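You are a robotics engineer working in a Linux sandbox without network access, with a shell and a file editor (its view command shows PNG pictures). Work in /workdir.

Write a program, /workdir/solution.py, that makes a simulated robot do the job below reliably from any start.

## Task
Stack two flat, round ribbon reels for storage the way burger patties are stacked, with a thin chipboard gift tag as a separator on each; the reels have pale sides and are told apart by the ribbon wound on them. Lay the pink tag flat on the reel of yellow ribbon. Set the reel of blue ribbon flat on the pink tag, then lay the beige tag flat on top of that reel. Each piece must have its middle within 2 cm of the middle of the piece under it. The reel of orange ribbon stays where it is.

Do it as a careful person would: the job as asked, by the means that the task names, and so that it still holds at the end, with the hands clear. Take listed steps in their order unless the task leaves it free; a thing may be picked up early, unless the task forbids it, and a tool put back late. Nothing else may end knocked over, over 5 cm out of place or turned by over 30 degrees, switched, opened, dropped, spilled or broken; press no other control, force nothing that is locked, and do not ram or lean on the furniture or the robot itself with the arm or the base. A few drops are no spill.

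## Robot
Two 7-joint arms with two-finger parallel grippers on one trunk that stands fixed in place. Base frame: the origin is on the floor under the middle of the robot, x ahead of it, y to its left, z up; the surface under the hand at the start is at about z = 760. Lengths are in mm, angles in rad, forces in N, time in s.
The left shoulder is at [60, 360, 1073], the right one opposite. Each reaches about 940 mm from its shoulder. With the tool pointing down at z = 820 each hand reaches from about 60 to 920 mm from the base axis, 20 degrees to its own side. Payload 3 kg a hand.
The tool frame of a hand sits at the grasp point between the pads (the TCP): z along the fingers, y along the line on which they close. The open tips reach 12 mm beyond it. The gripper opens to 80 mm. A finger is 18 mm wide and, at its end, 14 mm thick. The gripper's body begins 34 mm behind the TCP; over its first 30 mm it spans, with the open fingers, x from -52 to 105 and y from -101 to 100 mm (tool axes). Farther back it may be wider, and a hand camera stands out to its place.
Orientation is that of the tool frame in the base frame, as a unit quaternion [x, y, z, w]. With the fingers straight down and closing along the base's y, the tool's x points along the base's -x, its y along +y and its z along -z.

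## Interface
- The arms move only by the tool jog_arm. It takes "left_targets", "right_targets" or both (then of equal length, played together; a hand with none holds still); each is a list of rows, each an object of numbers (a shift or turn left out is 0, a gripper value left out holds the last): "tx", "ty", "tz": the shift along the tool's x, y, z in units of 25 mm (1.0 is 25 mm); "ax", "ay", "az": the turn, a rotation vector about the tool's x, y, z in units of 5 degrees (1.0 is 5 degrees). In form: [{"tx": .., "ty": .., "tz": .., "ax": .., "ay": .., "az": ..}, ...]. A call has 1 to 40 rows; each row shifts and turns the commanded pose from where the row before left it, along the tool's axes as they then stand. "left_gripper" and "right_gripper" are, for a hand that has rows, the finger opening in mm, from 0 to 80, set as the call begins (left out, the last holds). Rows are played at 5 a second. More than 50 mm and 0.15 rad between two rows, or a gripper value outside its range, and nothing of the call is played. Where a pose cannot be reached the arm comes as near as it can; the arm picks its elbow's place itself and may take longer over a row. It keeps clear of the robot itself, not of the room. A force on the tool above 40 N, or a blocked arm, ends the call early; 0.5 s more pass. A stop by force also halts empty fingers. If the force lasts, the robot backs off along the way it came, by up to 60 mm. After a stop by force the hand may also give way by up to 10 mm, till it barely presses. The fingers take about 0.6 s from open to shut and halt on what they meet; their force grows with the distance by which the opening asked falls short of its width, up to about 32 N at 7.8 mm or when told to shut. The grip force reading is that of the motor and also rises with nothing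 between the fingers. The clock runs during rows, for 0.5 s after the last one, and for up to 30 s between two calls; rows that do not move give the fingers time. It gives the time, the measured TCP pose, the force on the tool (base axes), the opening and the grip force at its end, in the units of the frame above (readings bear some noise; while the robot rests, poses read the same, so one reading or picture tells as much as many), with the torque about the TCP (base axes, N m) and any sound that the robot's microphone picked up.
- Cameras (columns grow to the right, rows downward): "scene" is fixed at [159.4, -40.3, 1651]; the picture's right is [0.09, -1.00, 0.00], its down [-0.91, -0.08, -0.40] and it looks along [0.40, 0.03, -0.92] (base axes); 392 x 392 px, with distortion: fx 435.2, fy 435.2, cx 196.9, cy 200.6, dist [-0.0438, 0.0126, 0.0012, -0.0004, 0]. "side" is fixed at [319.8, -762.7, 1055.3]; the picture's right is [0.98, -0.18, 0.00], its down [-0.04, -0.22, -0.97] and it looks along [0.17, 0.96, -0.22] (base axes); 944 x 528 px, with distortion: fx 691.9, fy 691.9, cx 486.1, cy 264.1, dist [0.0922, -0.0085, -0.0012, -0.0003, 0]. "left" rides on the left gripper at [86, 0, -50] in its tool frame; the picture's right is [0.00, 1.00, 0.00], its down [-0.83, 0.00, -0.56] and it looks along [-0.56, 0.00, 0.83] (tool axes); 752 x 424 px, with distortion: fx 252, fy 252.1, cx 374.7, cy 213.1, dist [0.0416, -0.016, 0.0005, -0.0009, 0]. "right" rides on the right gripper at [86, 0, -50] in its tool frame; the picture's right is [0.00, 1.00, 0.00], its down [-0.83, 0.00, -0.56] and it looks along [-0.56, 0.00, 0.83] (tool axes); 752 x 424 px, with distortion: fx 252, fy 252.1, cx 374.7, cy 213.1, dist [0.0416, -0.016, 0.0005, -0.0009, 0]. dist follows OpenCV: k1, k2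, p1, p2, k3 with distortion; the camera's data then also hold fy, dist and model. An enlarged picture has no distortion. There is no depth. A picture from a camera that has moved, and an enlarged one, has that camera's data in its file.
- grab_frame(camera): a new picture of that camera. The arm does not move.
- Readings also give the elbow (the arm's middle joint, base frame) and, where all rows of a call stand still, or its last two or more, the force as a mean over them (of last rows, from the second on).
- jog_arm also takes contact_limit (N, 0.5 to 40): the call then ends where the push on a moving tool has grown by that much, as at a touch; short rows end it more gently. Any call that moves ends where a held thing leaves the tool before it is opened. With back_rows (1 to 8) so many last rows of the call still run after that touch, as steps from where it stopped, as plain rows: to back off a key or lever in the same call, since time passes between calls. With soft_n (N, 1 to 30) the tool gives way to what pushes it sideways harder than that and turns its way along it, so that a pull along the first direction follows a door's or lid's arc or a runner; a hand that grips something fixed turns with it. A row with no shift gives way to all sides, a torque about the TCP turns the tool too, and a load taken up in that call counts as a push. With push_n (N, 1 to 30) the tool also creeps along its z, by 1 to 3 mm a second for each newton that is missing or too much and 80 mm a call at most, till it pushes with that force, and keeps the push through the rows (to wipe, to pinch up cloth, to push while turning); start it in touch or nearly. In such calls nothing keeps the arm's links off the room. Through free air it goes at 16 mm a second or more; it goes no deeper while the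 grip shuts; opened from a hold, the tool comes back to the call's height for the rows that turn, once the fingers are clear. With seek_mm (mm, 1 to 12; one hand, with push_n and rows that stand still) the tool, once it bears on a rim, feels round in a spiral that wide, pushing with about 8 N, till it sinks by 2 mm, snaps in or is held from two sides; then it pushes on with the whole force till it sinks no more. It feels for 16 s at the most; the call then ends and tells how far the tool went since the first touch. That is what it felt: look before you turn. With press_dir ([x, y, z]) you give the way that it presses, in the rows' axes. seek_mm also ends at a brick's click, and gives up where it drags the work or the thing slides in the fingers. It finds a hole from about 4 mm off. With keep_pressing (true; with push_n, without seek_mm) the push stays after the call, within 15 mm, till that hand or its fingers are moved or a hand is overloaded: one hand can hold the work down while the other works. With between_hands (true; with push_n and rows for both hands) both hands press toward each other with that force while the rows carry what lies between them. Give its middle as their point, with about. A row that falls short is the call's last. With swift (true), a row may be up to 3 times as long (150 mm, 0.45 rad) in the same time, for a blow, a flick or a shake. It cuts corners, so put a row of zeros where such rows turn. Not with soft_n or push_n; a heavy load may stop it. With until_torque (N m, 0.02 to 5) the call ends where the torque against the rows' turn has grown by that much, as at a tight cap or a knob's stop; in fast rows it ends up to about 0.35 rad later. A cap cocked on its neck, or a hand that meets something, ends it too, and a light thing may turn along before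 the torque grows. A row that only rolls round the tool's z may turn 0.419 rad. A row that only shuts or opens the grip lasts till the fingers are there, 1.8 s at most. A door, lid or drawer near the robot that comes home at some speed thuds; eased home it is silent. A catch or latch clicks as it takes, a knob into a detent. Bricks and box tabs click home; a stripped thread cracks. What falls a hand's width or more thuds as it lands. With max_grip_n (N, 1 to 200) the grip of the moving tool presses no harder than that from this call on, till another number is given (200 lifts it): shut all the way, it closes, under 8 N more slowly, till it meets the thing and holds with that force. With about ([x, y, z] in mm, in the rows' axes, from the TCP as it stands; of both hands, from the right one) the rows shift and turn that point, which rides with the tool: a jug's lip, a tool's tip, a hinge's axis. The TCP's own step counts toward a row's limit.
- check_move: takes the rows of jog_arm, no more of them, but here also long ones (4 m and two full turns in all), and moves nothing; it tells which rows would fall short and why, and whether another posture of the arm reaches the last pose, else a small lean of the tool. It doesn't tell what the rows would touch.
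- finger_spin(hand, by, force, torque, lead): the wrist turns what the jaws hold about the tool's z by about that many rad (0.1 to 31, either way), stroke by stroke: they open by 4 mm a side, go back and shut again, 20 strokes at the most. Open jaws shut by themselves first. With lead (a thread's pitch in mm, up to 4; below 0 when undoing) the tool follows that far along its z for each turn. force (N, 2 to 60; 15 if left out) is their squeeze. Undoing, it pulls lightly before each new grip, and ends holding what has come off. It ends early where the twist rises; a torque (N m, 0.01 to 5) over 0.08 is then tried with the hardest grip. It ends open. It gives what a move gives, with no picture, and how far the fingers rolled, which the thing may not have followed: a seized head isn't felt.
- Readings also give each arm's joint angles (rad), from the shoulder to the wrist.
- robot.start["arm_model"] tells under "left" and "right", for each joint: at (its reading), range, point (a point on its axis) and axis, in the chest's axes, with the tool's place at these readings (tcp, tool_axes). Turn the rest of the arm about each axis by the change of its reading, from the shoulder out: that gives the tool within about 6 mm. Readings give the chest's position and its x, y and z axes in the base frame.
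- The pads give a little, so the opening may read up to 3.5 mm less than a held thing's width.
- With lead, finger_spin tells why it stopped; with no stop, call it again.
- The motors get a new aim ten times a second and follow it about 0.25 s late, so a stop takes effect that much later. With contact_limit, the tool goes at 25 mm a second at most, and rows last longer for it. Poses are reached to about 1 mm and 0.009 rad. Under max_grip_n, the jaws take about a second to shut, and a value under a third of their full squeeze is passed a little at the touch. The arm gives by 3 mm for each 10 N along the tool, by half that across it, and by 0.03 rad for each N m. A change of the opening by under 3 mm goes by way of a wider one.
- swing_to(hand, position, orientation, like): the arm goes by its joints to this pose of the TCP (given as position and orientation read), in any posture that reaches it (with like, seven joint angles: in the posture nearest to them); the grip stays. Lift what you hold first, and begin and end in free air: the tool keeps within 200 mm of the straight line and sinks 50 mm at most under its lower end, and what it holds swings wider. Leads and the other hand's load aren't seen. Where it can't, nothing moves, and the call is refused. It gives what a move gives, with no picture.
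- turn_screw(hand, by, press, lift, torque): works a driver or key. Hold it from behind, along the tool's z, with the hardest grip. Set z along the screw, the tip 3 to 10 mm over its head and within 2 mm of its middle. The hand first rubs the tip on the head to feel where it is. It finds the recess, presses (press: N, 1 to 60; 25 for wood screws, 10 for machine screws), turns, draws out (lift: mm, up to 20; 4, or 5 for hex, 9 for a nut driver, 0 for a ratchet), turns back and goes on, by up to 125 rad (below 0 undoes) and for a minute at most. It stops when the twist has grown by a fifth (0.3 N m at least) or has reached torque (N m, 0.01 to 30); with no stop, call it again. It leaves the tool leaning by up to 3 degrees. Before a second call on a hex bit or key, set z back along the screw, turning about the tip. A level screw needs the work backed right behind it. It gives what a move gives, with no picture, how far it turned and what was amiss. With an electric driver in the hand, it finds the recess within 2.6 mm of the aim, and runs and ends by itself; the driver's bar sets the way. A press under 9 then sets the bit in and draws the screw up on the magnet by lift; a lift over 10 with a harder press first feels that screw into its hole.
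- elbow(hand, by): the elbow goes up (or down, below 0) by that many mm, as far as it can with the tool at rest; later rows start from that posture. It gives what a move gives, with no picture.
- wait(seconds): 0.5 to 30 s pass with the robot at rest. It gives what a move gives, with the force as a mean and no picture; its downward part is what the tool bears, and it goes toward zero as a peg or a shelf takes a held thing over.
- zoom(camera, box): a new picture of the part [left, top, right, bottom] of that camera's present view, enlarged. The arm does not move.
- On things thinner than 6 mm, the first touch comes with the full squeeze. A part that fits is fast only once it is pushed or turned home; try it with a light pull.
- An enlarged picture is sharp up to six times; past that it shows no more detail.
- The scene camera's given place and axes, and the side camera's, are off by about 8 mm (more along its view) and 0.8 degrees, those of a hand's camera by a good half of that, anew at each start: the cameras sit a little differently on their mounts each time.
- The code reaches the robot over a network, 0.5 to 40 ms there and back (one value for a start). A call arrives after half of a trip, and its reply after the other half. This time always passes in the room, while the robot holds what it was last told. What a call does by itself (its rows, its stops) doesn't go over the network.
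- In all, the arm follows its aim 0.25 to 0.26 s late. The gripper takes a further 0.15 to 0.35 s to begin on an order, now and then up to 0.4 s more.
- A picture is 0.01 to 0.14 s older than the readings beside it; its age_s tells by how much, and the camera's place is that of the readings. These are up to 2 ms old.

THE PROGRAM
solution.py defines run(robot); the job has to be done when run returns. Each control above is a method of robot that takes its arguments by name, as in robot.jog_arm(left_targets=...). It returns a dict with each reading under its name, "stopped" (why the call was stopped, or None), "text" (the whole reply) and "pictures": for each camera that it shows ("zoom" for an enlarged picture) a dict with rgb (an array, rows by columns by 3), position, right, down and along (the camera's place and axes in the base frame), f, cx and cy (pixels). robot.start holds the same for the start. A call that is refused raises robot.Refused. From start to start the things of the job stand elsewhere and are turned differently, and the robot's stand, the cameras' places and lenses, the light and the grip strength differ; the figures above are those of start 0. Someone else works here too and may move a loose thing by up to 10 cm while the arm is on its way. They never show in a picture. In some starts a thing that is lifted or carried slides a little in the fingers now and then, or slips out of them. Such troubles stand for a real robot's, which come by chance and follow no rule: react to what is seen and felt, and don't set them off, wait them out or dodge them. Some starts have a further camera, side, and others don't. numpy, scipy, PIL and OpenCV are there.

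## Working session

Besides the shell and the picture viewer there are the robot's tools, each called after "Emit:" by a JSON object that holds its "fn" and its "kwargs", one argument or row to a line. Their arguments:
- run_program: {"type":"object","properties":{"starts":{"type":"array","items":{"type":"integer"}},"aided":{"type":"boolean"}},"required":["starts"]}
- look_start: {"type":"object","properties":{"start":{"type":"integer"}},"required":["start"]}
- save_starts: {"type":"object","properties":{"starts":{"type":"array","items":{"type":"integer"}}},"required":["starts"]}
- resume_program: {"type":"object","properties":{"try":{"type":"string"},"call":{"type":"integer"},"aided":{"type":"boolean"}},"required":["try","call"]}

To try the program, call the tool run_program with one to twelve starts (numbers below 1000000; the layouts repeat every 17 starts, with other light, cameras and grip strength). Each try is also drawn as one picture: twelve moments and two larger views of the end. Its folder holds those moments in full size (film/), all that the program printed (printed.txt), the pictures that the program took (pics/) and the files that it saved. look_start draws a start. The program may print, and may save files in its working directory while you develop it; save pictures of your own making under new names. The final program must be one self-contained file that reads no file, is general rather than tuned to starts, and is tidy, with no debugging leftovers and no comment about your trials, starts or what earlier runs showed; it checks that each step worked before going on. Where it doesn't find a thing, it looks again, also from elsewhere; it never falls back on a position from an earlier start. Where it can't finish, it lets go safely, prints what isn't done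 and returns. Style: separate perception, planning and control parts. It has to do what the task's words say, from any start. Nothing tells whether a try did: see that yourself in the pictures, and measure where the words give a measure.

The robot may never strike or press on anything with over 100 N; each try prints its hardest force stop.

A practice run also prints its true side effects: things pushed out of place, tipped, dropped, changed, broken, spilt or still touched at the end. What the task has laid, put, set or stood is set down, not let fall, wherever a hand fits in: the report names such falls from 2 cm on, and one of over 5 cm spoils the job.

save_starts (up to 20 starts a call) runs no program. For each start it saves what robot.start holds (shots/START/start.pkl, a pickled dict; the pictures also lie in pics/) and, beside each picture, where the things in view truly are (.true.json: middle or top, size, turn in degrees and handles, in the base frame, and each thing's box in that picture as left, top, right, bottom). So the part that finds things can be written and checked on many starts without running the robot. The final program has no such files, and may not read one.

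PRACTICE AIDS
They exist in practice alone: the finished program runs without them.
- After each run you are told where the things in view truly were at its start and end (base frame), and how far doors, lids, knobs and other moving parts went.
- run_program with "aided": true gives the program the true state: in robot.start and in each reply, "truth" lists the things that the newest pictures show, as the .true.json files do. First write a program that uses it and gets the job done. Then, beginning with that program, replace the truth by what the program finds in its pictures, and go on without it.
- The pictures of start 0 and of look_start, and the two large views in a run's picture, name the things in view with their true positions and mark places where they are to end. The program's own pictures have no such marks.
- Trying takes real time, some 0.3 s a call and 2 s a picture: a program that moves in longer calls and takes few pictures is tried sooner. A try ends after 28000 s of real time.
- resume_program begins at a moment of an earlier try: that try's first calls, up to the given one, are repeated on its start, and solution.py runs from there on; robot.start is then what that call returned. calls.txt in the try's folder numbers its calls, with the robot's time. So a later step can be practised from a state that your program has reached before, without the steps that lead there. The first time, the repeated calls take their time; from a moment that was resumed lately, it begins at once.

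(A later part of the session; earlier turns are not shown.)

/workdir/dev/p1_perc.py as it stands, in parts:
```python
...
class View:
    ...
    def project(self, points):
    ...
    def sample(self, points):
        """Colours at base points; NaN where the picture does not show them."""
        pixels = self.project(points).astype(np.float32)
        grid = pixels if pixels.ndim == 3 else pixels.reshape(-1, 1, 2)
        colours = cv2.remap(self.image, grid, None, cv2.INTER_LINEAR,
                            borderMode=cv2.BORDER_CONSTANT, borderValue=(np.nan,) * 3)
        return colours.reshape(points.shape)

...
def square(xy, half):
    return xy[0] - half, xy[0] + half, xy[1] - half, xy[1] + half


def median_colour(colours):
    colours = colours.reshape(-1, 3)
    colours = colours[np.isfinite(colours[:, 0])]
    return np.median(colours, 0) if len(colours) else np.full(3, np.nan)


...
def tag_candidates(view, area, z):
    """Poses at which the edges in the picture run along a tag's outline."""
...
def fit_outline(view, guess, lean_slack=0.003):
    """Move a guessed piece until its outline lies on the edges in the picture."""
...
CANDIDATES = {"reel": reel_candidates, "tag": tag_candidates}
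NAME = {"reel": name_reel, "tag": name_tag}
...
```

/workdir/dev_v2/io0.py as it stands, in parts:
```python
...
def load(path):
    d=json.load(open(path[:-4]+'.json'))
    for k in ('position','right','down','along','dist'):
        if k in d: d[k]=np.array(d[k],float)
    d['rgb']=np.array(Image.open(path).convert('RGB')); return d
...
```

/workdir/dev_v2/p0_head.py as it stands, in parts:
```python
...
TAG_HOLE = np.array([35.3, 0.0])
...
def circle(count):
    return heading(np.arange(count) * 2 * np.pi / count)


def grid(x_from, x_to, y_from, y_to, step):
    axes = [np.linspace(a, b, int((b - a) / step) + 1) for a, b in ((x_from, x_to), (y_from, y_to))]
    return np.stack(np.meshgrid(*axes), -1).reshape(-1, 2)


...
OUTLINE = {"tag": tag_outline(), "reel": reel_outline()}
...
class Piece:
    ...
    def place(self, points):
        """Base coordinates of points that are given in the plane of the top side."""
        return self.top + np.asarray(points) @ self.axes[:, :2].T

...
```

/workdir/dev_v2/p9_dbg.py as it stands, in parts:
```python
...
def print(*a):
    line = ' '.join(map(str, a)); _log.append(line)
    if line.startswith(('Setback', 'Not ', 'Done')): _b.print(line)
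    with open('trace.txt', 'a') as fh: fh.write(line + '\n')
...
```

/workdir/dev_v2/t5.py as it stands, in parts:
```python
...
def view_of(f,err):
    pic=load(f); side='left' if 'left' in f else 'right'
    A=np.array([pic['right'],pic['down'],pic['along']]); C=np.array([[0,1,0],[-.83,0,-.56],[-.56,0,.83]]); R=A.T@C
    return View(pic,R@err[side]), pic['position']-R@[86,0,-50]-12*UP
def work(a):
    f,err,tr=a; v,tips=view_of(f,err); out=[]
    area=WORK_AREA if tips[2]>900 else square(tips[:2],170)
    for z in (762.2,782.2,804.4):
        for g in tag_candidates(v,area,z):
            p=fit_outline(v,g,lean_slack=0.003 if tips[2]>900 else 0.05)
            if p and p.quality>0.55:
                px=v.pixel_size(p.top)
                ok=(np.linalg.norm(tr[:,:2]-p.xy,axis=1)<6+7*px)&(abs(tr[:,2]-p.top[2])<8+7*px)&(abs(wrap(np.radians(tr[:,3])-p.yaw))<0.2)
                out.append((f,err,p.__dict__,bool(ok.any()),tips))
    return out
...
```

Emit:
{"fn": "run_program", "kwargs": {
  "starts": [100,101,102,103,104,105,106,107,108,109,110,111]
}}

```text
start 100: the program ran to its end; ended at 517 s after 225 calls; force stops 0; side effects: none; picture: runs/010_start100/film.png
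truly, at the start (base frame, mm): chipboard gift tag middle [548.0, 126.0, 761.0], turned -90.0 degrees; ribbon reel middle [485.0, -179.0, 769.0], turned 14.0 degrees; ribbon reel middle [590.0, -307.0, 769.0], turned -135.0 degrees; chipboard gift tag middle [459.0, 308.0, 761.0], turned -90.0 degrees; pencil tin lid middle [825.0, 365.0, 763.0], turned -86.0 degrees; lemon pencil middle [838.0, 114.0, 769.0], turned -119.0 degrees; yellow pencil middle [845.0, 109.0, 769.0], turned -119.0 degrees; orange pencil middle [852.0, 105.0, 769.0], turned -119.0 degrees; scarlet pencil middle [859.0, 101.0, 769.0], turned -119.0 degrees; cherry pencil middle [867.0, 97.0, 769.0], turned -119.0 degrees; ribbon reel middle [615.0, -420.0, 769.0], turned -90.0 degrees; magenta pencil middle [874.0, 93.0, 769.0], turned -119.0 degrees; crimson pencil middle [881.0, 90.0, 769.0], turned -119.0 degrees; violet pencil middle [888.0, 84.0, 769.0], turned -119.0 degrees; indigo pencil middle [895.0, 81.0, 769.0], turned -119.0 degrees; cobalt pencil middle [904.0, 79.0, 769.0], turned -119.0 degrees
truly, at the end (base frame, mm): chipboard gift tag middle [487.0, -180.0, 780.0], turned 0.0 degrees; ribbon reel middle [485.0, -179.0, 769.0], turned 14.0 degrees; ribbon reel middle [488.0, -180.0, 791.0], turned -154.0 degrees; chipboard gift tag middle [487.0, -179.0, 803.0], turned 158.0 degrees; ribbon reel middle [615.0, -420.0, 769.0], turned -90.0 degrees; mixing saucer middle [775.0, -540.0, 768.0], turned -90.0 degrees; brush cap middle [750.0, -407.0, 768.0], turned 10.0 degrees; sponge middle [760.0, -670.0, 776.0]
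Setback: the beige tag slipped out of the fingers.
Setback: the left hand did not get where it was sent (None).
Setback: the left hand did not get where it was sent (None).
Setback: the beige tag slipped out of the fingers.
Setback: the left hand did not get where it was sent (None).
Setback: the beige tag slipped out of the fingers.
Setback: the left hand did not get where it was sent (None).
Setback: the beige tag slipped out of the fingers.
Done: yellow reel, pink tag, blue reel and beige tag are stacked.

start 101: the program ran to its end; ended at 179 s after 87 calls; force stops 0; side effects: none; picture: runs/010_start101/film.png
truly, at the start (base frame, mm): chipboard gift tag middle [610.0, 3.0, 761.0], turned -90.0 degrees; ribbon reel middle [506.0, -87.0, 769.0], turned 20.0 degrees; ribbon reel middle [543.0, -240.0, 769.0], turned -57.0 degrees; chipboard gift tag middle [677.0, 199.0, 761.0], turned -90.0 degrees; ribbon reel middle [615.0, -370.0, 769.0], turned -90.0 degrees; brush cap middle [750.0, -357.0, 768.0], turned 10.0 degrees; mixing saucer middle [775.0, -490.0, 768.0], turned -90.0 degrees; water brush middle [812.0, -128.0, 769.0], turned -89.0 degrees; lemon pencil middle [838.0, 164.0, 769.0], turned -119.0 degrees; yellow pencil middle [845.0, 159.0, 769.0], turned -119.0 degrees; orange pencil middle [852.0, 155.0, 769.0], turned -119.0 degrees; scarlet pencil middle [859.0, 151.0, 769.0], turned -119.0 degrees; pencil tin lid middle [825.0, 415.0, 763.0], turned -86.0 degrees
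truly, at the end (base frame, mm): chipboard gift tag middle [507.0, -88.0, 780.0], turned -30.0 degrees; ribbon reel middle [506.0, -87.0, 769.0], turned 20.0 degrees; ribbon reel middle [506.0, -89.0, 791.0], turned -87.0 degrees; chipboard gift tag middle [508.0, -89.0, 803.0], turned -11.0 degrees; ribbon reel middle [615.0, -370.0, 769.0], turned -90.0 degrees; sponge middle [760.0, -620.0, 776.0]; mixing saucer middle [775.0, -490.0, 768.0], turned -90.0 degrees; brush cap middle [750.0, -357.0, 768.0], turned 10.0 degrees
Done: yellow reel, pink tag, blue reel and beige tag are stacked.

start 102: the program ran to its end; ended at 1293 s after 388 calls; force stops 0; side effects: none; picture: runs/010_start102/film.png
truly, at the start (base frame, mm): chipboard gift tag middle [642.0, 239.0, 761.0], turned -90.0 degrees; ribbon reel middle [542.0, -15.0, 769.0], turned 50.0 degrees; ribbon reel middle [497.0, -217.0, 769.0], turned 46.0 degrees; chipboard gift tag middle [521.0, 111.0, 761.0], turned -90.0 degrees; water brush middle [812.0, -178.0, 769.0], turned -89.0 degrees; ribbon reel middle [615.0, -420.0, 769.0], turned -90.0 degrees; brush cap middle [750.0, -407.0, 768.0], turned 10.0 degrees; craft mat middle [938.0, -113.0, 761.0], turned -90.0 degrees; pencil tin lid middle [825.0, 365.0, 763.0], turned -86.0 degrees; scrap paper middle [891.0, -342.0, 763.0]; birthday card middle [950.0, -165.0, 763.0]; lemon pencil middle [838.0, 114.0, 769.0], turned -119.0 degrees; yellow pencil middle [845.0, 109.0, 769.0], turned -119.0 degrees; orange pencil middle [852.0, 105.0, 769.0], turned -119.0 degrees; scarlet pencil middle [859.0, 101.0, 769.0], turned -119.0 degrees; cherry pencil middle [867.0, 97.0, 769.0], turned -119.0 degrees
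truly, at the end (base frame, mm): chipboard gift tag middle [642.0, 239.0, 761.0], turned -90.0 degrees; ribbon reel middle [542.0, -15.0, 769.0], turned 50.0 degrees; ribbon reel middle [497.0, -217.0, 769.0], turned 46.0 degrees; chipboard gift tag middle [521.0, 111.0, 761.0], turned -90.0 degrees; ribbon reel middle [615.0, -420.0, 769.0], turned -90.0 degrees; mixing saucer middle [775.0, -540.0, 768.0], turned -90.0 degrees; brush cap middle [750.0, -407.0, 768.0], turned 10.0 degrees; sponge middle [760.0, -670.0, 776.0]
Setback: the pink tag is not where it was last seen.
Setback: the pink tag is not where it was last seen.
Setback: the pink tag is not where it was last seen.
Setback: the pink tag is not where it was last seen.
Setback: the pink tag is not where it was last seen.
Setback: the pink tag is not where it was last seen.
Setback: the pink tag is not where it was last seen.
Setback: the pink tag is not where it was last seen.
Setback: the pink tag is not where it was last seen.
Setback: the pink tag is not where it was last seen.
Setback: the pink tag is not where it was last seen.
Setback: the pink tag is not where it was last seen.
Setback: the pink tag is not where it was last seen.
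Setback: the pink tag is not where it was last seen.
Setback: the pink tag is not where it was last seen.
Setback: the pink tag is not where it was last seen.
Setback: the pink tag is not where it was last seen.
Setback: the pink tag is not where it was last seen.
Setback: the pink tag is not where it was last seen.
Setback: the pink tag is not where it was last seen.
Setback: the pink tag is not where it was last seen.
Setback: the pink tag is not where it was last seen.
Setback: the pink tag is not where it was last seen.
Setback: the pink tag is not where it was last seen.
Setback: the pink tag is not where it was last seen.
Setback: the pink tag is not where it was last seen.
Setback: the pink tag is not where it was last seen.
Setback: the pink tag is not where it was last seen.
Setback: the pink tag is not where it was last seen.
Setback: the pink tag is not where it was last seen.
Setback: the pink tag is not where it was last seen.
Setback: the pink tag is not where it was last seen.
Setback: the pink tag is not where it was last seen.
Setback: the pink tag is not where it was last seen.
Setback: the pink tag is not where it was last seen.
Setback: the pink tag is not where it was last seen.
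Setback: the pink tag is not where it was last seen.
Setback: the pink tag is not where it was last seen.
Setback: the pink tag is not where it was last seen.
Not done: the pink tag is not seen lying centred on the yellow reel.
Not done: the blue reel is not seen lying centred on the pink tag.
Not done: the beige tag is not seen lying centred on the blue reel.

start 103: the program ran to its end; ended at 377 s after 152 calls; force stops 0; side effects: none; picture: runs/010_start103/film.png
truly, at the start (base frame, mm): chipboard gift tag middle [603.0, 131.0, 761.0], turned -90.0 degrees; ribbon reel middle [562.0, 21.0, 769.0], turned -84.0 degrees; ribbon reel middle [559.0, -171.0, 769.0], turned 162.0 degrees; chipboard gift tag middle [668.0, 498.0, 761.0], turned -90.0 degrees; ribbon reel middle [665.0, -320.0, 769.0], turned -90.0 degrees; brush cap middle [800.0, -307.0, 768.0], turned 10.0 degrees; water brush middle [862.0, -77.0, 769.0], turned -89.0 degrees; lemon pencil middle [888.0, 214.0, 769.0], turned -119.0 degrees
truly, at the end (base frame, mm): chipboard gift tag middle [562.0, 20.0, 780.0], turned 157.0 degrees; ribbon reel middle [562.0, 21.0, 769.0], turned -84.0 degrees; ribbon reel middle [563.0, 20.0, 791.0], turned 112.0 degrees; chipboard gift tag middle [564.0, 20.0, 803.0], turned -6.0 degrees; ribbon reel middle [665.0, -320.0, 769.0], turned -90.0 degrees; sponge middle [810.0, -570.0, 776.0]
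Setback: the pink tag slipped out of the fingers.
Setback: the pink tag was leaning and has been pushed aside.
Setback: the pink tag was leaning and has been pushed aside.
Setback: the pink tag was leaning and has been pushed aside.
Setback: the beige tag slipped out of the fingers.
Done: yellow reel, pink tag, blue reel and beige tag are stacked.

start 104: the program ran to its end; ended at 270 s after 128 calls; force stops 0; side effects: none; picture: runs/010_start104/film.png
truly, at the start (base frame, mm): chipboard gift tag middle [561.0, 323.0, 761.0], turned -90.0 degrees; ribbon reel middle [518.0, -122.0, 769.0], turned -21.0 degrees; ribbon reel middle [690.0, -188.0, 769.0], turned -108.0 degrees; chipboard gift tag middle [637.0, 227.0, 761.0], turned -90.0 degrees; ribbon reel middle [665.0, -370.0, 769.0], turned -90.0 degrees; water brush middle [862.0, -128.0, 769.0], turned -89.0 degrees; brush cap middle [800.0, -357.0, 768.0], turned 10.0 degrees; pencil tin lid middle [875.0, 415.0, 763.0], turned -86.0 degrees; lemon pencil middle [888.0, 164.0, 769.0], turned -119.0 degrees; yellow pencil middle [895.0, 159.0, 769.0], turned -119.0 degrees
truly, at the end (base frame, mm): chipboard gift tag middle [518.0, -121.0, 780.0], turned 8.0 degrees; ribbon reel middle [518.0, -122.0, 769.0], turned -21.0 degrees; ribbon reel middle [514.0, -120.0, 791.0], turned -98.0 degrees; chipboard gift tag middle [516.0, -121.0, 803.0], turned -10.0 degrees; ribbon reel middle [665.0, -370.0, 769.0], turned -90.0 degrees
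Setback: the pink tag slipped out of the fingers.
Setback: the pink tag slipped out of the fingers.
Done: yellow reel, pink tag, blue reel and beige tag are stacked.

start 105: the program ran to its end; ended at 280 s after 125 calls; force stops 0; side effects: none; picture: runs/010_start105/film.png
truly, at the start (base frame, mm): chipboard gift tag middle [510.0, 203.0, 761.0], turned -90.0 degrees; ribbon reel middle [632.0, 19.0, 769.0], turned -23.0 degrees; ribbon reel middle [647.0, -128.0, 769.0], turned -154.0 degrees; chipboard gift tag middle [538.0, 346.0, 761.0], turned -90.0 degrees; ribbon reel middle [665.0, -320.0, 769.0], turned -90.0 degrees; brush cap middle [800.0, -307.0, 768.0], turned 10.0 degrees; water brush middle [862.0, -77.0, 769.0], turned -89.0 degrees
truly, at the end (base frame, mm): chipboard gift tag middle [631.0, 18.0, 780.0], turned -160.0 degrees; ribbon reel middle [632.0, 19.0, 769.0], turned -23.0 degrees; ribbon reel middle [632.0, 19.0, 791.0], turned 164.0 degrees; chipboard gift tag middle [630.0, 19.0, 803.0], turned -180.0 degrees; ribbon reel middle [665.0, -320.0, 769.0], turned -90.0 degrees; sponge middle [810.0, -570.0, 776.0]
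Setback: the beige tag slipped out of the fingers.
Setback: the beige tag slipped out of the fingers.
Done: yellow reel, pink tag, blue reel and beige tag are stacked.

start 106: the program ran to its end; ended at 263 s after 122 calls; force stops 0; side effects: none; picture: runs/010_start106/film.png
truly, at the start (base frame, mm): chipboard gift tag middle [581.0, 38.0, 761.0], turned -90.0 degrees; ribbon reel middle [699.0, 101.0, 769.0], turned 70.0 degrees; ribbon reel middle [619.0, -170.0, 769.0], turned 4.0 degrees; chipboard gift tag middle [619.0, 184.0, 761.0], turned -90.0 degrees; ribbon reel middle [715.0, -320.0, 769.0], turned -90.0 degrees; brush cap middle [850.0, -307.0, 768.0], turned 10.0 degrees; water brush middle [912.0, -77.0, 769.0], turned -89.0 degrees
truly, at the end (base frame, mm): chipboard gift tag middle [701.0, 100.0, 780.0], turned -90.0 degrees; ribbon reel middle [699.0, 101.0, 769.0], turned 70.0 degrees; ribbon reel middle [701.0, 101.0, 791.0], turned -36.0 degrees; chipboard gift tag middle [699.0, 101.0, 803.0], turned -163.0 degrees; ribbon reel middle [715.0, -320.0, 769.0], turned -90.0 degrees
Setback: the beige tag slipped out of the fingers.
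Done: yellow reel, pink tag, blue reel and beige tag are stacked.

start 107: the program ran to its end; ended at 2543 s after 994 calls; force stops 0; side effects: none; picture: runs/010_start107/film.png
truly, at the start (base frame, mm): chipboard gift tag middle [539.0, 157.0, 761.0], turned -90.0 degrees; ribbon reel middle [559.0, -109.0, 769.0], turned -6.0 degrees; ribbon reel middle [680.0, -257.0, 769.0], turned -159.0 degrees; chipboard gift tag middle [670.0, 57.0, 761.0], turned -90.0 degrees; ribbon reel middle [665.0, -370.0, 769.0], turned -90.0 degrees; brush cap middle [800.0, -357.0, 768.0], turned 10.0 degrees; water brush middle [862.0, -128.0, 769.0], turned -89.0 degrees; mixing saucer middle [825.0, -490.0, 768.0], turned -90.0 degrees; scrap paper middle [941.0, -292.0, 763.0]; lemon pencil middle [888.0, 164.0, 769.0], turned -119.0 degrees; yellow pencil middle [895.0, 159.0, 769.0], turned -119.0 degrees; orange pencil middle [902.0, 155.0, 769.0], turned -119.0 degrees
truly, at the end (base frame, mm): chipboard gift tag middle [557.0, -109.0, 781.0], turned 160.0 degrees; ribbon reel middle [559.0, -109.0, 769.0], turned -6.0 degrees; ribbon reel middle [694.0, -257.0, 769.0], turned 146.0 degrees; chipboard gift tag middle [670.0, 57.0, 761.0], turned -90.0 degrees; ribbon reel middle [665.0, -370.0, 769.0], turned -90.0 degrees
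Setback: the pink tag is not where it was last seen.
Setback: the pink tag is not where it was last seen.
Setback: the pink tag is not where it was last seen.
Setback: the pink tag is not where it was last seen.
Setback: the pink tag is not where it was last seen.
Setback: the pink tag is not where it was last seen.
Setback: the pink tag is not where it was last seen.
Setback: the pink tag is not where it was last seen.
Setback: the pink tag is not where it was last seen.
Setback: the pink tag is not where it was last seen.
Setback: the pink tag is not where it was last seen.
Setback: the pink tag is not where it was last seen.
Setback: the pink tag is not where it was last seen.
Setback: the pink tag is not where it was last seen.
Setback: the pink tag is not where it was last seen.
Setback: the pink tag is not where it was last seen.
Setback: the pink tag is not where it was last seen.
Setback: the pink tag is not where it was last seen.
Setback: the pink tag is not where it was last seen.
Setback: the pink tag is not where it was last seen.
Setback: the pink tag is not where it was last seen.
Setback: the pink tag is not where it was last seen.
Setback: the pink tag is not where it was last seen.
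Setback: the pink tag is not where it was last seen.
Setback: the pink tag is not where it was last seen.
Setback: the pink tag is not where it was last seen.
Setback: the pink tag is not where it was last seen.
Setback: the pink tag is not where it was last seen.
Setback: the pink tag is not where it was last seen.
Setback: the pink tag is not where it was last seen.
Setback: the pink tag is not where it was last seen.
Setback: the pink tag is not where it was last seen.
Setback: the pink tag is not where it was last seen.
Setback: the pink tag is not where it was last seen.
Setback: the pink tag is not where it was last seen.
Setback: the pink tag is not where it was last seen.
Setback: the pink tag is not where it was last seen.
Setback: the pink tag is not where it was last seen.
Not done: the blue reel is not seen lying centred on the pink tag.
Not done: the beige tag is not seen lying centred on the blue reel.

start 108: the program ran to its end; ended at 174 s after 83 calls; force stops 0; side effects: none; picture: runs/010_start108/film.png
truly, at the start (base frame, mm): chipboard gift tag middle [704.0, -41.0, 761.0], turned -90.0 degrees; ribbon reel middle [609.0, -49.0, 769.0], turned -71.0 degrees; ribbon reel middle [598.0, -226.0, 769.0], turned -68.0 degrees; chipboard gift tag middle [705.0, 314.0, 761.0], turned -90.0 degrees; ribbon reel middle [665.0, -420.0, 769.0], turned -90.0 degrees; brush cap middle [800.0, -407.0, 768.0], turned 10.0 degrees; water brush middle [862.0, -178.0, 769.0], turned -89.0 degrees; mixing saucer middle [825.0, -540.0, 768.0], turned -90.0 degrees; scrap paper middle [941.0, -342.0, 763.0]
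truly, at the end (base frame, mm): chipboard gift tag middle [609.0, -49.0, 780.0], turned -111.0 degrees; ribbon reel middle [609.0, -49.0, 769.0], turned -71.0 degrees; ribbon reel middle [610.0, -49.0, 791.0], turned -108.0 degrees; chipboard gift tag middle [610.0, -50.0, 803.0], turned -1.0 degrees; ribbon reel middle [665.0, -420.0, 769.0], turned -90.0 degrees
Done: yellow reel, pink tag, blue reel and beige tag are stacked.

start 109: the program ran to its end; ended at 276 s after 124 calls; force stops 0; side effects: none; picture: runs/010_start109/film.png
truly, at the start (base frame, mm): chipboard gift tag middle [612.0, 82.0, 761.0], turned -90.0 degrees; ribbon reel middle [641.0, -43.0, 769.0], turned 110.0 degrees; ribbon reel middle [530.0, -310.0, 769.0], turned 36.0 degrees; chipboard gift tag middle [672.0, 191.0, 761.0], turned -90.0 degrees; ribbon reel middle [665.0, -370.0, 769.0], turned -90.0 degrees; brush cap middle [800.0, -357.0, 768.0], turned 10.0 degrees; water brush middle [862.0, -128.0, 769.0], turned -89.0 degrees; mixing saucer middle [825.0, -490.0, 768.0], turned -90.0 degrees; lemon pencil middle [888.0, 164.0, 769.0], turned -119.0 degrees; pencil tin lid middle [875.0, 415.0, 763.0], turned -86.0 degrees; yellow pencil middle [895.0, 159.0, 769.0], turned -119.0 degrees; orange pencil middle [902.0, 155.0, 769.0], turned -119.0 degrees; scrap paper middle [941.0, -292.0, 763.0]; scarlet pencil middle [909.0, 151.0, 769.0], turned -119.0 degrees; cherry pencil middle [917.0, 147.0, 769.0], turned -119.0 degrees
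truly, at the end (base frame, mm): chipboard gift tag middle [642.0, -43.0, 780.0], turned -154.0 degrees; ribbon reel middle [641.0, -43.0, 769.0], turned 110.0 degrees; ribbon reel middle [641.0, -43.0, 791.0], turned -14.0 degrees; chipboard gift tag middle [640.0, -43.0, 803.0], turned 10.0 degrees; ribbon reel middle [665.0, -370.0, 769.0], turned -90.0 degrees; sponge middle [810.0, -620.0, 776.0]
Setback: the yellow reel is not where it was last seen.
Setback: the pink tag slipped out of the fingers.
Done: yellow reel, pink tag, blue reel and beige tag are stacked.

start 110: the program ran to its end; ended at 209 s after 98 calls; force stops 0; side effects: none; picture: runs/010_start110/film.png
truly, at the start (base frame, mm): chipboard gift tag middle [527.0, 316.0, 761.0], turned -90.0 degrees; ribbon reel middle [537.0, -34.0, 769.0], turned 117.0 degrees; ribbon reel middle [591.0, -202.0, 769.0], turned 5.0 degrees; chipboard gift tag middle [459.0, 393.0, 761.0], turned -90.0 degrees; water brush middle [812.0, -127.0, 769.0], turned -89.0 degrees; brush cap middle [750.0, -357.0, 768.0], turned 10.0 degrees; ribbon reel middle [615.0, -370.0, 769.0], turned -90.0 degrees; scrap paper middle [891.0, -292.0, 763.0]; craft mat middle [939.0, -62.0, 761.0], turned -90.0 degrees; birthday card middle [950.0, -115.0, 763.0]; pencil tin lid middle [825.0, 415.0, 763.0], turned -86.0 degrees; scarlet pencil middle [859.0, 151.0, 769.0], turned -119.0 degrees; orange pencil middle [852.0, 155.0, 769.0], turned -119.0 degrees; yellow pencil middle [845.0, 160.0, 769.0], turned -119.0 degrees; lemon pencil middle [838.0, 164.0, 769.0], turned -119.0 degrees; cherry pencil middle [867.0, 147.0, 769.0], turned -119.0 degrees
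truly, at the end (base frame, mm): chipboard gift tag middle [538.0, -34.0, 780.0], turned 170.0 degrees; ribbon reel middle [537.0, -34.0, 769.0], turned 117.0 degrees; ribbon reel middle [539.0, -35.0, 791.0], turned -25.0 degrees; chipboard gift tag middle [539.0, -34.0, 803.0], turned -180.0 degrees; ribbon reel middle [615.0, -370.0, 769.0], turned -90.0 degrees; sponge middle [760.0, -620.0, 776.0]; mixing saucer middle [775.0, -490.0, 768.0], turned -90.0 degrees; brush cap middle [750.0, -357.0, 768.0], turned 10.0 degrees
Done: yellow reel, pink tag, blue reel and beige tag are stacked.

start 111: the program ran to its end; ended at 194 s after 89 calls; force stops 0; side effects: none; picture: runs/010_start111/film.png
truly, at the start (base frame, mm): chipboard gift tag middle [514.0, 101.0, 761.0], turned -90.0 degrees; ribbon reel middle [603.0, -86.0, 769.0], turned -29.0 degrees; ribbon reel middle [526.0, -330.0, 769.0], turned -130.0 degrees; chipboard gift tag middle [622.0, 408.0, 761.0], turned -90.0 degrees; ribbon reel middle [665.0, -370.0, 769.0], turned -90.0 degrees; brush cap middle [800.0, -357.0, 768.0], turned 10.0 degrees; lemon pencil middle [888.0, 164.0, 769.0], turned -119.0 degrees; water brush middle [862.0, -128.0, 769.0], turned -89.0 degrees; yellow pencil middle [895.0, 159.0, 769.0], turned -119.0 degrees; orange pencil middle [902.0, 155.0, 769.0], turned -119.0 degrees; scarlet pencil middle [909.0, 151.0, 769.0], turned -119.0 degrees; cherry pencil middle [917.0, 147.0, 769.0], turned -119.0 degrees; pencil tin lid middle [875.0, 415.0, 763.0], turned -86.0 degrees; magenta pencil middle [924.0, 143.0, 769.0], turned -119.0 degrees; mixing saucer middle [825.0, -490.0, 768.0], turned -90.0 degrees; crimson pencil middle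 [931.0, 140.0, 769.0], turned -119.0 degrees
truly, at the end (base frame, mm): chipboard gift tag middle [603.0, -86.0, 780.0], turned -110.0 degrees; ribbon reel middle [603.0, -86.0, 769.0], turned -29.0 degrees; ribbon reel middle [603.0, -86.0, 791.0], turned -180.0 degrees; chipboard gift tag middle [603.0, -85.0, 803.0], turned 10.0 degrees; ribbon reel middle [665.0, -370.0, 769.0], turned -90.0 degrees
Done: yellow reel, pink tag, blue reel and beige tag are stacked.
```

```bash
cd /workdir && ls runs/010_start102/pics | head -30; head -30 runs/010_start102/calls.txt; cat dev/mont.py dev/io0.py
```

```text
000_left.json
000_left.png
000_right.json
000_right.png
000_scene.json
000_scene.png
000_side.json
000_side.png
002_right.json
002_right.png
004_left.json
004_left.png
008_left.json
008_left.png
011_left.json
011_left.png
015_left.json
015_left.png
018_right.json
018_right.png
022_left.json
022_left.png
026_left.json
026_left.png
029_right.json
029_right.png
033_left.json
033_left.png
037_left.json
037_left.png
1 2.2 s jog_arm
2 2.3 s grab_frame
3 4.0 s jog_arm
4 4.0 s grab_frame
5 15.9 s jog_arm
6 20.5 s jog_arm
7 20.5 s grab_frame
8 28.2 s jog_arm
9 28.2 s grab_frame
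10 34.3 s jog_arm
11 36.6 s jog_arm
12 36.6 s grab_frame
13 39.5 s jog_arm
14 39.5 s grab_frame
15 51.9 s jog_arm
16 56.2 s jog_arm
17 56.2 s grab_frame
18 61.8 s jog_arm
19 66.3 s jog_arm
20 66.3 s grab_frame
21 69.2 s jog_arm
22 69.2 s grab_frame
23 80.8 s jog_arm
24 85.3 s jog_arm
25 85.3 s grab_frame
26 90.6 s jog_arm
27 95.1 s jog_arm
28 95.2 s grab_frame
29 98.0 s jog_arm
30 98.0 s grab_frame
import sys
from PIL import Image, ImageDraw
def mont(files,out,cols=2,size=(752,424)):
    rows=(len(files)+cols-1)//cols
    W=Image.new('RGB',(size[0]*cols,size[1]*rows))
    for i,f in enumerate(files):
        im=Image.open(f).convert('RGB'); im.thumbnail(size); ImageDraw.Draw(im).text((3,3),'/'.join(f.split('/')[-3:]),fill=(255,255,0))
        W.paste(im,((i%cols)*size[0],(i//cols)*size[1]))
    W.save(out)
if __name__=='__main__':
    out=sys.argv[1]; cols=int(sys.argv[2]); w=int(sys.argv[3])
    mont(sys.argv[4:],out,cols,(w,w*424//752))
import json, numpy as np, cv2
from PIL import Image
def load(path):
    d=json.load(open(path[:-4]+'.json'))
    for k in ('position','right','down','along','dist'):
        if k in d: d[k]=np.array(d[k],float)
    d['rgb']=np.array(Image.open(path).convert('RGB')); return d
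def project(d,P):
    q=(P-d['position'])@np.array([d['right'],d['down'],d['along']]).T
    x,y=q[...,0]/q[...,2],q[...,1]/q[...,2]; k1,k2,p1,p2,k3=d.get('dist',np.zeros(5)); r=x*x+y*y
    s=1+k1*r+k2*r*r
    return np.stack([d['f']*(x*s+2*p1*x*y+p2*(r+2*x*x))+d['cx'],d.get('fy',d['f'])*(y*s+p1*(r+2*y*y)+2*p2*x*y)+d['cy']],-1)
def ortho(d,c,z,half,res):
    a=np.arange(-half,half,res); X,Y=np.meshgrid(c[0]+a,c[1]+a)
    uv=project(d,np.stack([X,Y,X*0+z],-1)).astype(np.float32)
    return cv2.remap(d['rgb'],uv[...,0],uv[...,1],cv2.INTER_CUBIC)
```

View /workdir/runs/010_start102/film.png

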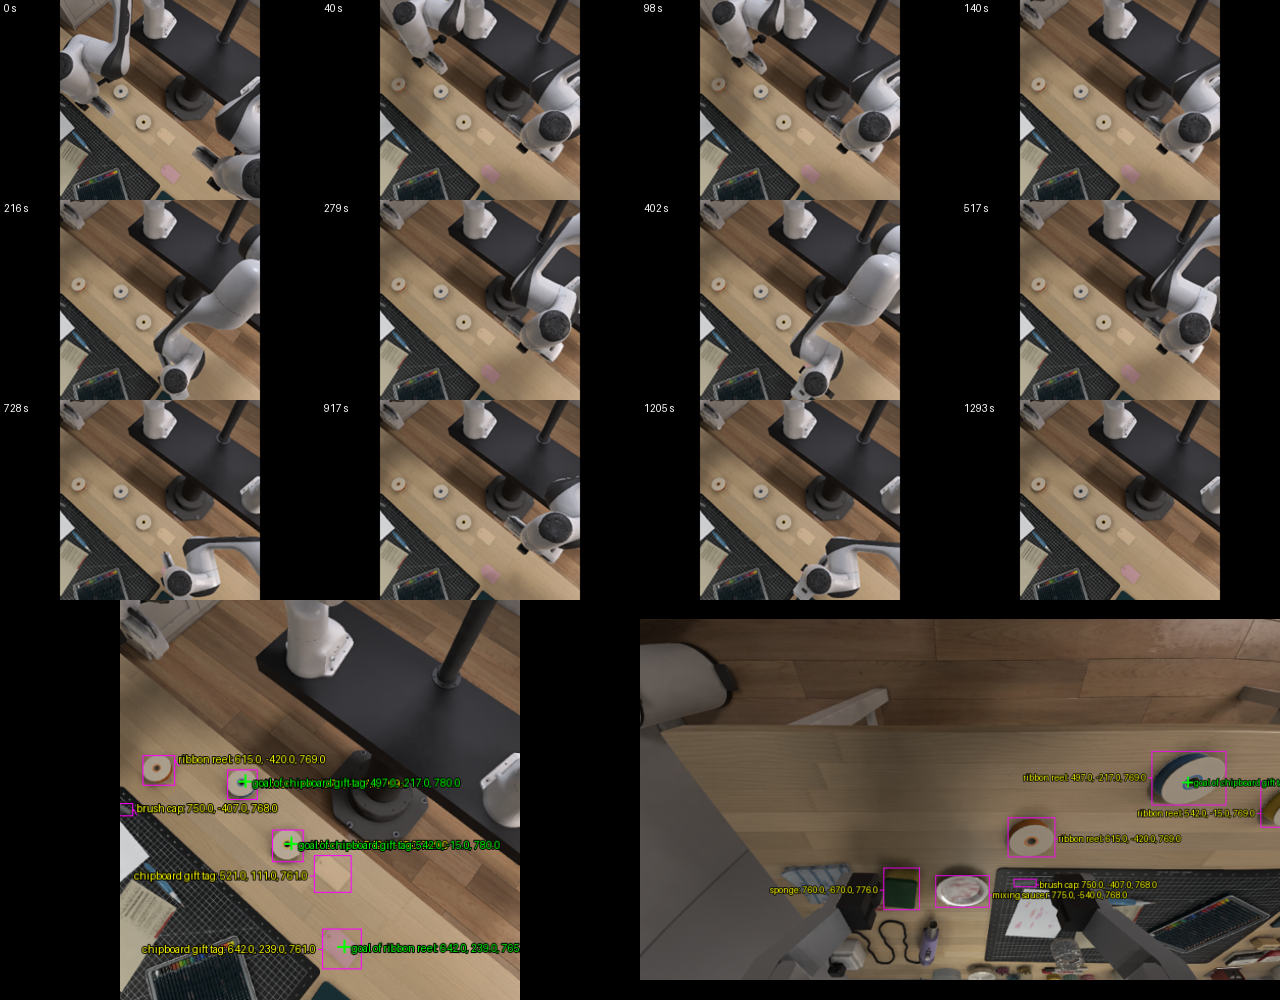

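```bash
cd /workdir && python3 dev/mont.py m1.png 2 752 runs/010_start102/pics/{004,008,011,022,026,033}_left.png; ls runs/010_start107/pics/*.png | sed -n 1,60p | xargs -n1 basename | tr '\n' ' '
```

```text
000_left.png 000_right.png 000_scene.png 000_side.png 002_left.png 004_right.png 008_left.png 012_left.png 015_left.png 018_left.png 020_left.png 028_left.png 038_left.png 040_left.png 045_right.png 048_right.png 050_right.png 053_right.png 055_right.png 062_right.png 072_right.png 075_left.png 079_right.png 081_right.png 084_right.png 086_right.png 093_right.png 1000_right.png 1002_left.png 1006_right.png 1008_right.png 1010_right.png 1012_right.png 1018_right.png 1025_right.png 1027_left.png 102_right.png 1030_right.png 1032_right.png 1034_right.png 1036_right.png 1042_right.png 1049_right.png 104_left.png 1051_left.png 1055_right.png 1057_right.png 108_right.png 110_right.png 112_right.png 115_right.png 121_right.png 130_right.png 132_left.png 136_right.png 138_right.png 140_right.png 144_right.png 151_right.png 159_right.png 
```

View /workdir/m1.png

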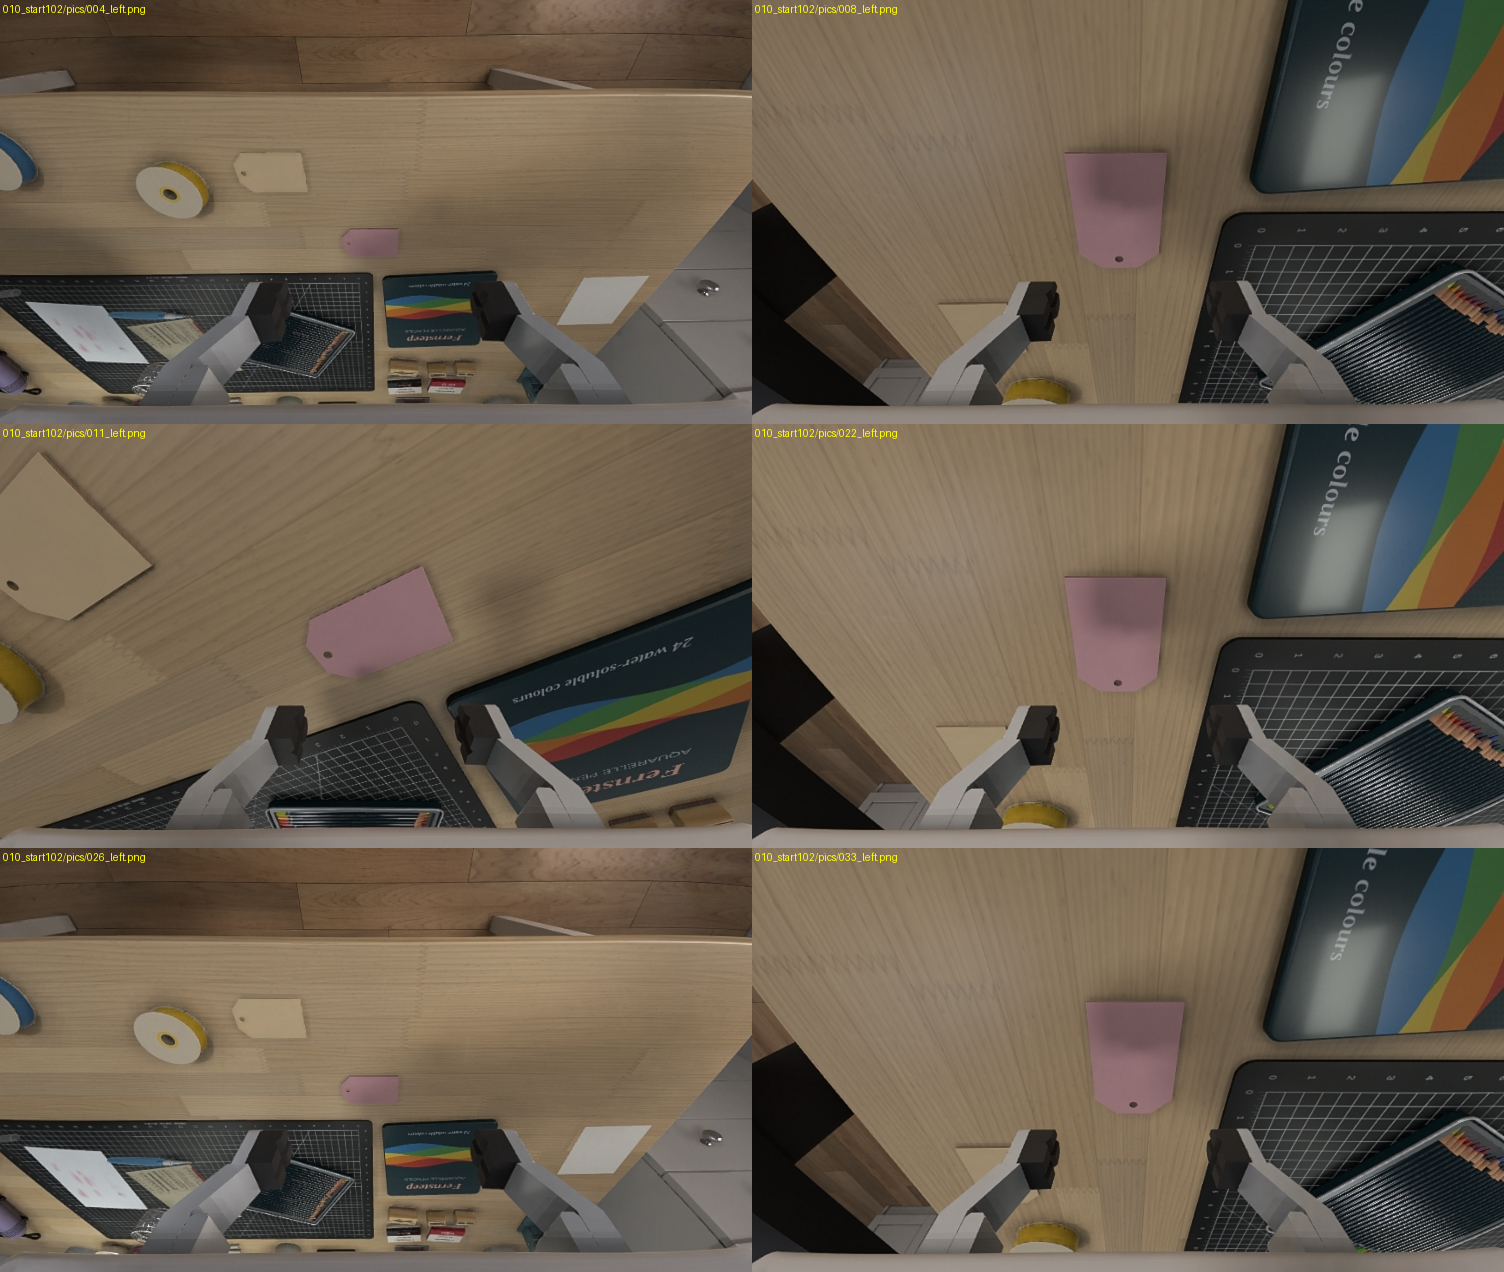

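```bash
cd /workdir && cat > dev/t8.py <<'EOF'
import sys; sys.path.insert(0,'dev')
exec(open('dev/t5.py').read().split("def work")[0])
np.set_printoptions(precision=2,suppress=True,linewidth=200)
Z={'left':np.zeros(3),'right':np.zeros(3)}
def show(f,kind='tag',zs=(762.2,),err=Z):
    v,tips=view_of(f,err); print(f,tips,'wood',v.wood)
    for z in zs:
        for g in CANDIDATES[kind](v,square(tips[:2],170),z):
            p=fit_outline(v,g,lean_slack=0.05)
            if p is None: print('   guess',g.top,np.degrees(g.yaw).round(),'None'); continue
            extra=''
            if kind=='tag':
                hole = median_colour(v.sample(p.place(TAG_HOLE + circle(8) * 1.5)))
                steps = np.linalg.norm(v.sample(p.place(TAG_HOLE + circle(8) * 5.8)) - hole, axis=1)
                extra=f'steps {steps} tint {median_colour(v.sample(p.place(grid(-39,27,-22,22,5.5))))-v.wood}'
            print('   guess',g.top,np.degrees(g.yaw).round(),'->',p.top,np.degrees(p.yaw).round(),f'tilt {np.degrees(p.tilt):.1f} q {p.quality:.2f}',repr(NAME[kind](v,p)),extra if p.quality>0.5 else '')
if __name__=='__main__':
    for f in sys.argv[2:]: show(f,zs=[float(z) for z in sys.argv[1].split(',')])
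EOF
python3 dev/t8.py 762.2 runs/010_start102/pics/{008,011,022}_left.png; sed -n 1,40p runs/010_start102/calls.txt | head -0; python3 -c "
import json
for n in ('008','011','022'): print(json.load(open(f'runs/010_start102/pics/{n}_left.json')))"
```

```text
runs/010_start102/pics/008_left.png [650.66 238.21 815.47] wood [4.73 0.13 0.18]
   guess [644.66 248.21 762.2 ] 270.0 -> [642.4  244.62 756.72] 271.0 tilt 6.6 q 0.66 '' steps [0.08 0.06 0.06 0.07 0.07 0.07 0.08 0.08] tint [-0.04  0.13 -0.21]
   guess [814.66 306.21 762.2 ] 84.0 None
   guess [768.66 290.21 762.2 ] 186.0 -> [776.13 287.14 754.18] 186.0 tilt 3.7 q 0.37 '' 
   guess [576.66  76.21 762.2 ] 54.0 -> [580.42  84.01 766.17] 56.0 tilt 2.0 q 0.57 '' steps [0.02 0.03 0.06 0.02 0.02 0.   0.01 0.03] tint [-0.03  0.02  0.07]
   guess [644.66 326.21 762.2 ] 90.0 -> [644.31 324.   758.17] 91.0 tilt 3.0 q 0.64 '' steps [nan nan nan nan nan nan nan nan] tint [-0.02  0.02  0.05]
   guess [544.66 212.21 762.2 ] 282.0 -> [540.79 207.88 758.03] 285.0 tilt 2.7 q 0.40 '' 
runs/010_start102/pics/011_left.png [646.75 239.18 818.75] wood [4.67 0.14 0.22]
   guess [636.75 247.18 762.2 ] 270.0 -> [638.07 248.48 761.45] 268.0 tilt 4.8 q 0.43 '' 
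   guess [530.75 127.18 762.2 ] 270.0 -> [529.72 116.13 752.68] 270.0 tilt 2.2 q 0.71 '' steps [nan nan nan nan nan nan nan nan] tint [ 0.15 -0.01  0.  ]
   guess [514.75 139.18 762.2 ] 180.0 -> [514.51 138.78 761.59] 180.0 tilt 0.1 q 0.57 '' steps [nan nan nan nan nan nan nan nan] tint [ 0.15 -0.02  0.  ]
   guess [656.75 257.18 762.2 ] 6.0 -> [659.74 253.77 761.95] 2.0 tilt 5.6 q 0.40 '' 
   guess [656.75 229.18 762.2 ] 174.0 -> [658.97 230.14 759.95] 177.0 tilt 4.2 q 0.56 '' steps [0.01 0.01 0.02 0.   0.01 0.01 0.01 0.02] tint [-0.01  0.1  -0.22]
   guess [726.75 345.18 762.2 ] 264.0 -> [733.16 347.15 757.57] 271.0 tilt 5.7 q 0.40 '' 
runs/010_start102/pics/022_left.png [651.3  238.42 816.28] wood [4.83 0.13 0.18]
   guess [645.3  248.42 762.2 ] 270.0 -> [642.6  244.57 756.4 ] 271.0 tilt 6.5 q 0.60 '' steps [0.08 0.06 0.07 0.07 0.06 0.07 0.08 0.08] tint [-0.03  0.13 -0.21]
   guess [579.3   76.42 762.2 ] 54.0 -> [579.32  75.84 762.21] 57.0 tilt 1.7 q 0.51 '' steps [0.01 0.04 0.06 0.01 0.01 0.03 0.03 0.02] tint [-0.04  0.02  0.07]
   guess [815.3  306.42 762.2 ] 84.0 None
   guess [767.3  290.42 762.2 ] 186.0 -> [772.56 288.24 756.22] 186.0 tilt 4.1 q 0.38 '' 
   guess [591.3   72.42 762.2 ] 96.0 -> [590.37  69.57 759.6 ] 98.0 tilt 1.1 q 0.38 '' 
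   guess [785.3  306.42 762.2 ] 96.0 -> [786.54 308.23 760.69] 93.0 tilt 2.7 q 0.54 '' steps [nan nan nan nan nan nan nan nan] tint [-0.38 -0.35  0.3 ]
{'position': [650.9, 324.5, 877.2], 'right': [1.0, -0.0015, -0.0021], 'down': [-0.0001, -0.8268, 0.5624], 'along': [-0.0026, -0.5624, -0.8268], 'f': 252.0, 'cx': 374.7, 'cy': 213.1, 'fy': 252.1, 'dist': [0.0416, -0.016, 0.0005, -0.0009, 0], 'model': 'radial', 'age_s': 0.041}
{'position': [569.8, 278.1, 880.6], 'right': [0.4515, 0.8923, 0.0002], 'down': [0.7384, -0.3737, 0.5614], 'along': [0.501, -0.2533, -0.8276], 'f': 252.0, 'cx': 374.7, 'cy': 213.1, 'fy': 252.1, 'dist': [0.0416, -0.016, 0.0005, -0.0009, 0], 'model': 'radial', 'age_s': 0.041}
{'position': [650.7, 324.5, 878.4], 'right': [1.0, 0.0078, -0.001], 'down': [0.0069, -0.8294, 0.5588], 'along': [0.0034, -0.5588, -0.8294], 'f': 252.0, 'cx': 374.7, 'cy': 213.1, 'fy': 252.1, 'dist': [0.0416, -0.016, 0.0005, -0.0009, 0], 'model': 'radial', 'age_s': 0.038}
```

```bash
cd /workdir && cat > dev/t9.py <<'EOF'
import sys; sys.path.insert(0,'dev')
exec(open('dev/t8.py').read().split("if __name__")[0])
from PIL import Image
def draw(f,pieces,err=Z,scale=5,half=90):
    v,tips=view_of(f,err); im=cv2.resize(load(f)['rgb'],None,fx=scale,fy=scale,interpolation=cv2.INTER_CUBIC)
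    for p,col in zip(pieces,[(0,255,0),(255,255,0),(0,255,255)]):
        pts=OUTLINE[p.kind][0]
        if p.kind=='tag': pts=np.vstack([pts,TAG_HOLE+circle(12)*2.5])
        for u in v.project(p.place(pts)): cv2.circle(im,tuple(np.rint((u+0.5)*scale-0.5).astype(int).tolist()),1,col,-1)
    c=np.rint(v.project(pieces[0].top)*scale).astype(int); h=half*scale
    im=np.pad(im,((h,h),(h,h),(0,0)))
    return im[c[1]+h//3:c[1]+2*h-h//3,c[0]:c[0]+2*h]
if __name__=='__main__':
    ims=[]
    for n in ('008','011'):
        f=f'runs/010_start102/pics/{n}_left.png'; v,tips=view_of(f,Z)
        g=tag_candidates(v,square(tips[:2],170),762.2)[0]
        p=fit_outline(v,g,lean_slack=0.05)
        ims.append(draw(f,[p,g]))
    Image.fromarray(np.hstack(ims)).save('m1.png')
EOF
python3 dev/t9.py
```

```text
(no output)
```

View /workdir/m1.png

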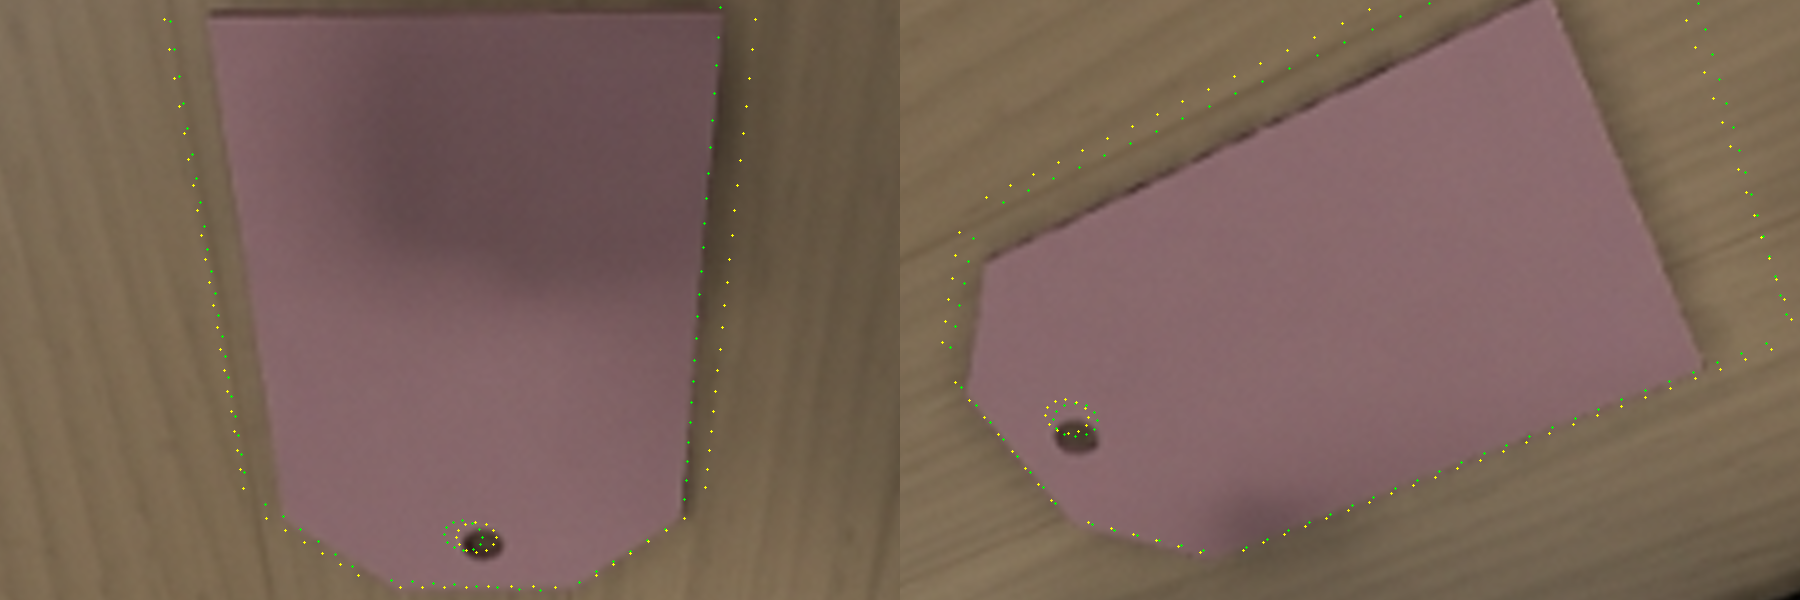

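Emit:
{"fn": "save_starts", "kwargs": {
  "starts": [102,107,100,103,109]
}}

```text
shots/102: start.pkl, pics/000_scene.true.json, pics/000_right.true.json, pics/000_left.true.json, pics/000_side.true.json
shots/107: start.pkl, pics/000_scene.true.json, pics/000_right.true.json, pics/000_left.true.json, pics/000_side.true.json
shots/100: start.pkl, pics/000_scene.true.json, pics/000_right.true.json, pics/000_left.true.json, pics/000_side.true.json
shots/103: start.pkl, pics/000_scene.true.json, pics/000_right.true.json, pics/000_left.true.json, pics/000_side.true.json
shots/109: start.pkl, pics/000_scene.true.json, pics/000_right.true.json, pics/000_left.true.json, pics/000_side.true.json
```

```bash
cd /workdir && python3 dev/mont.py m1.png 2 752 runs/010_start107/pics/{040_left,045_right,048_right,050_right,053_right,055_right,062_right,072_right}.png
```

```text
(no output)
```

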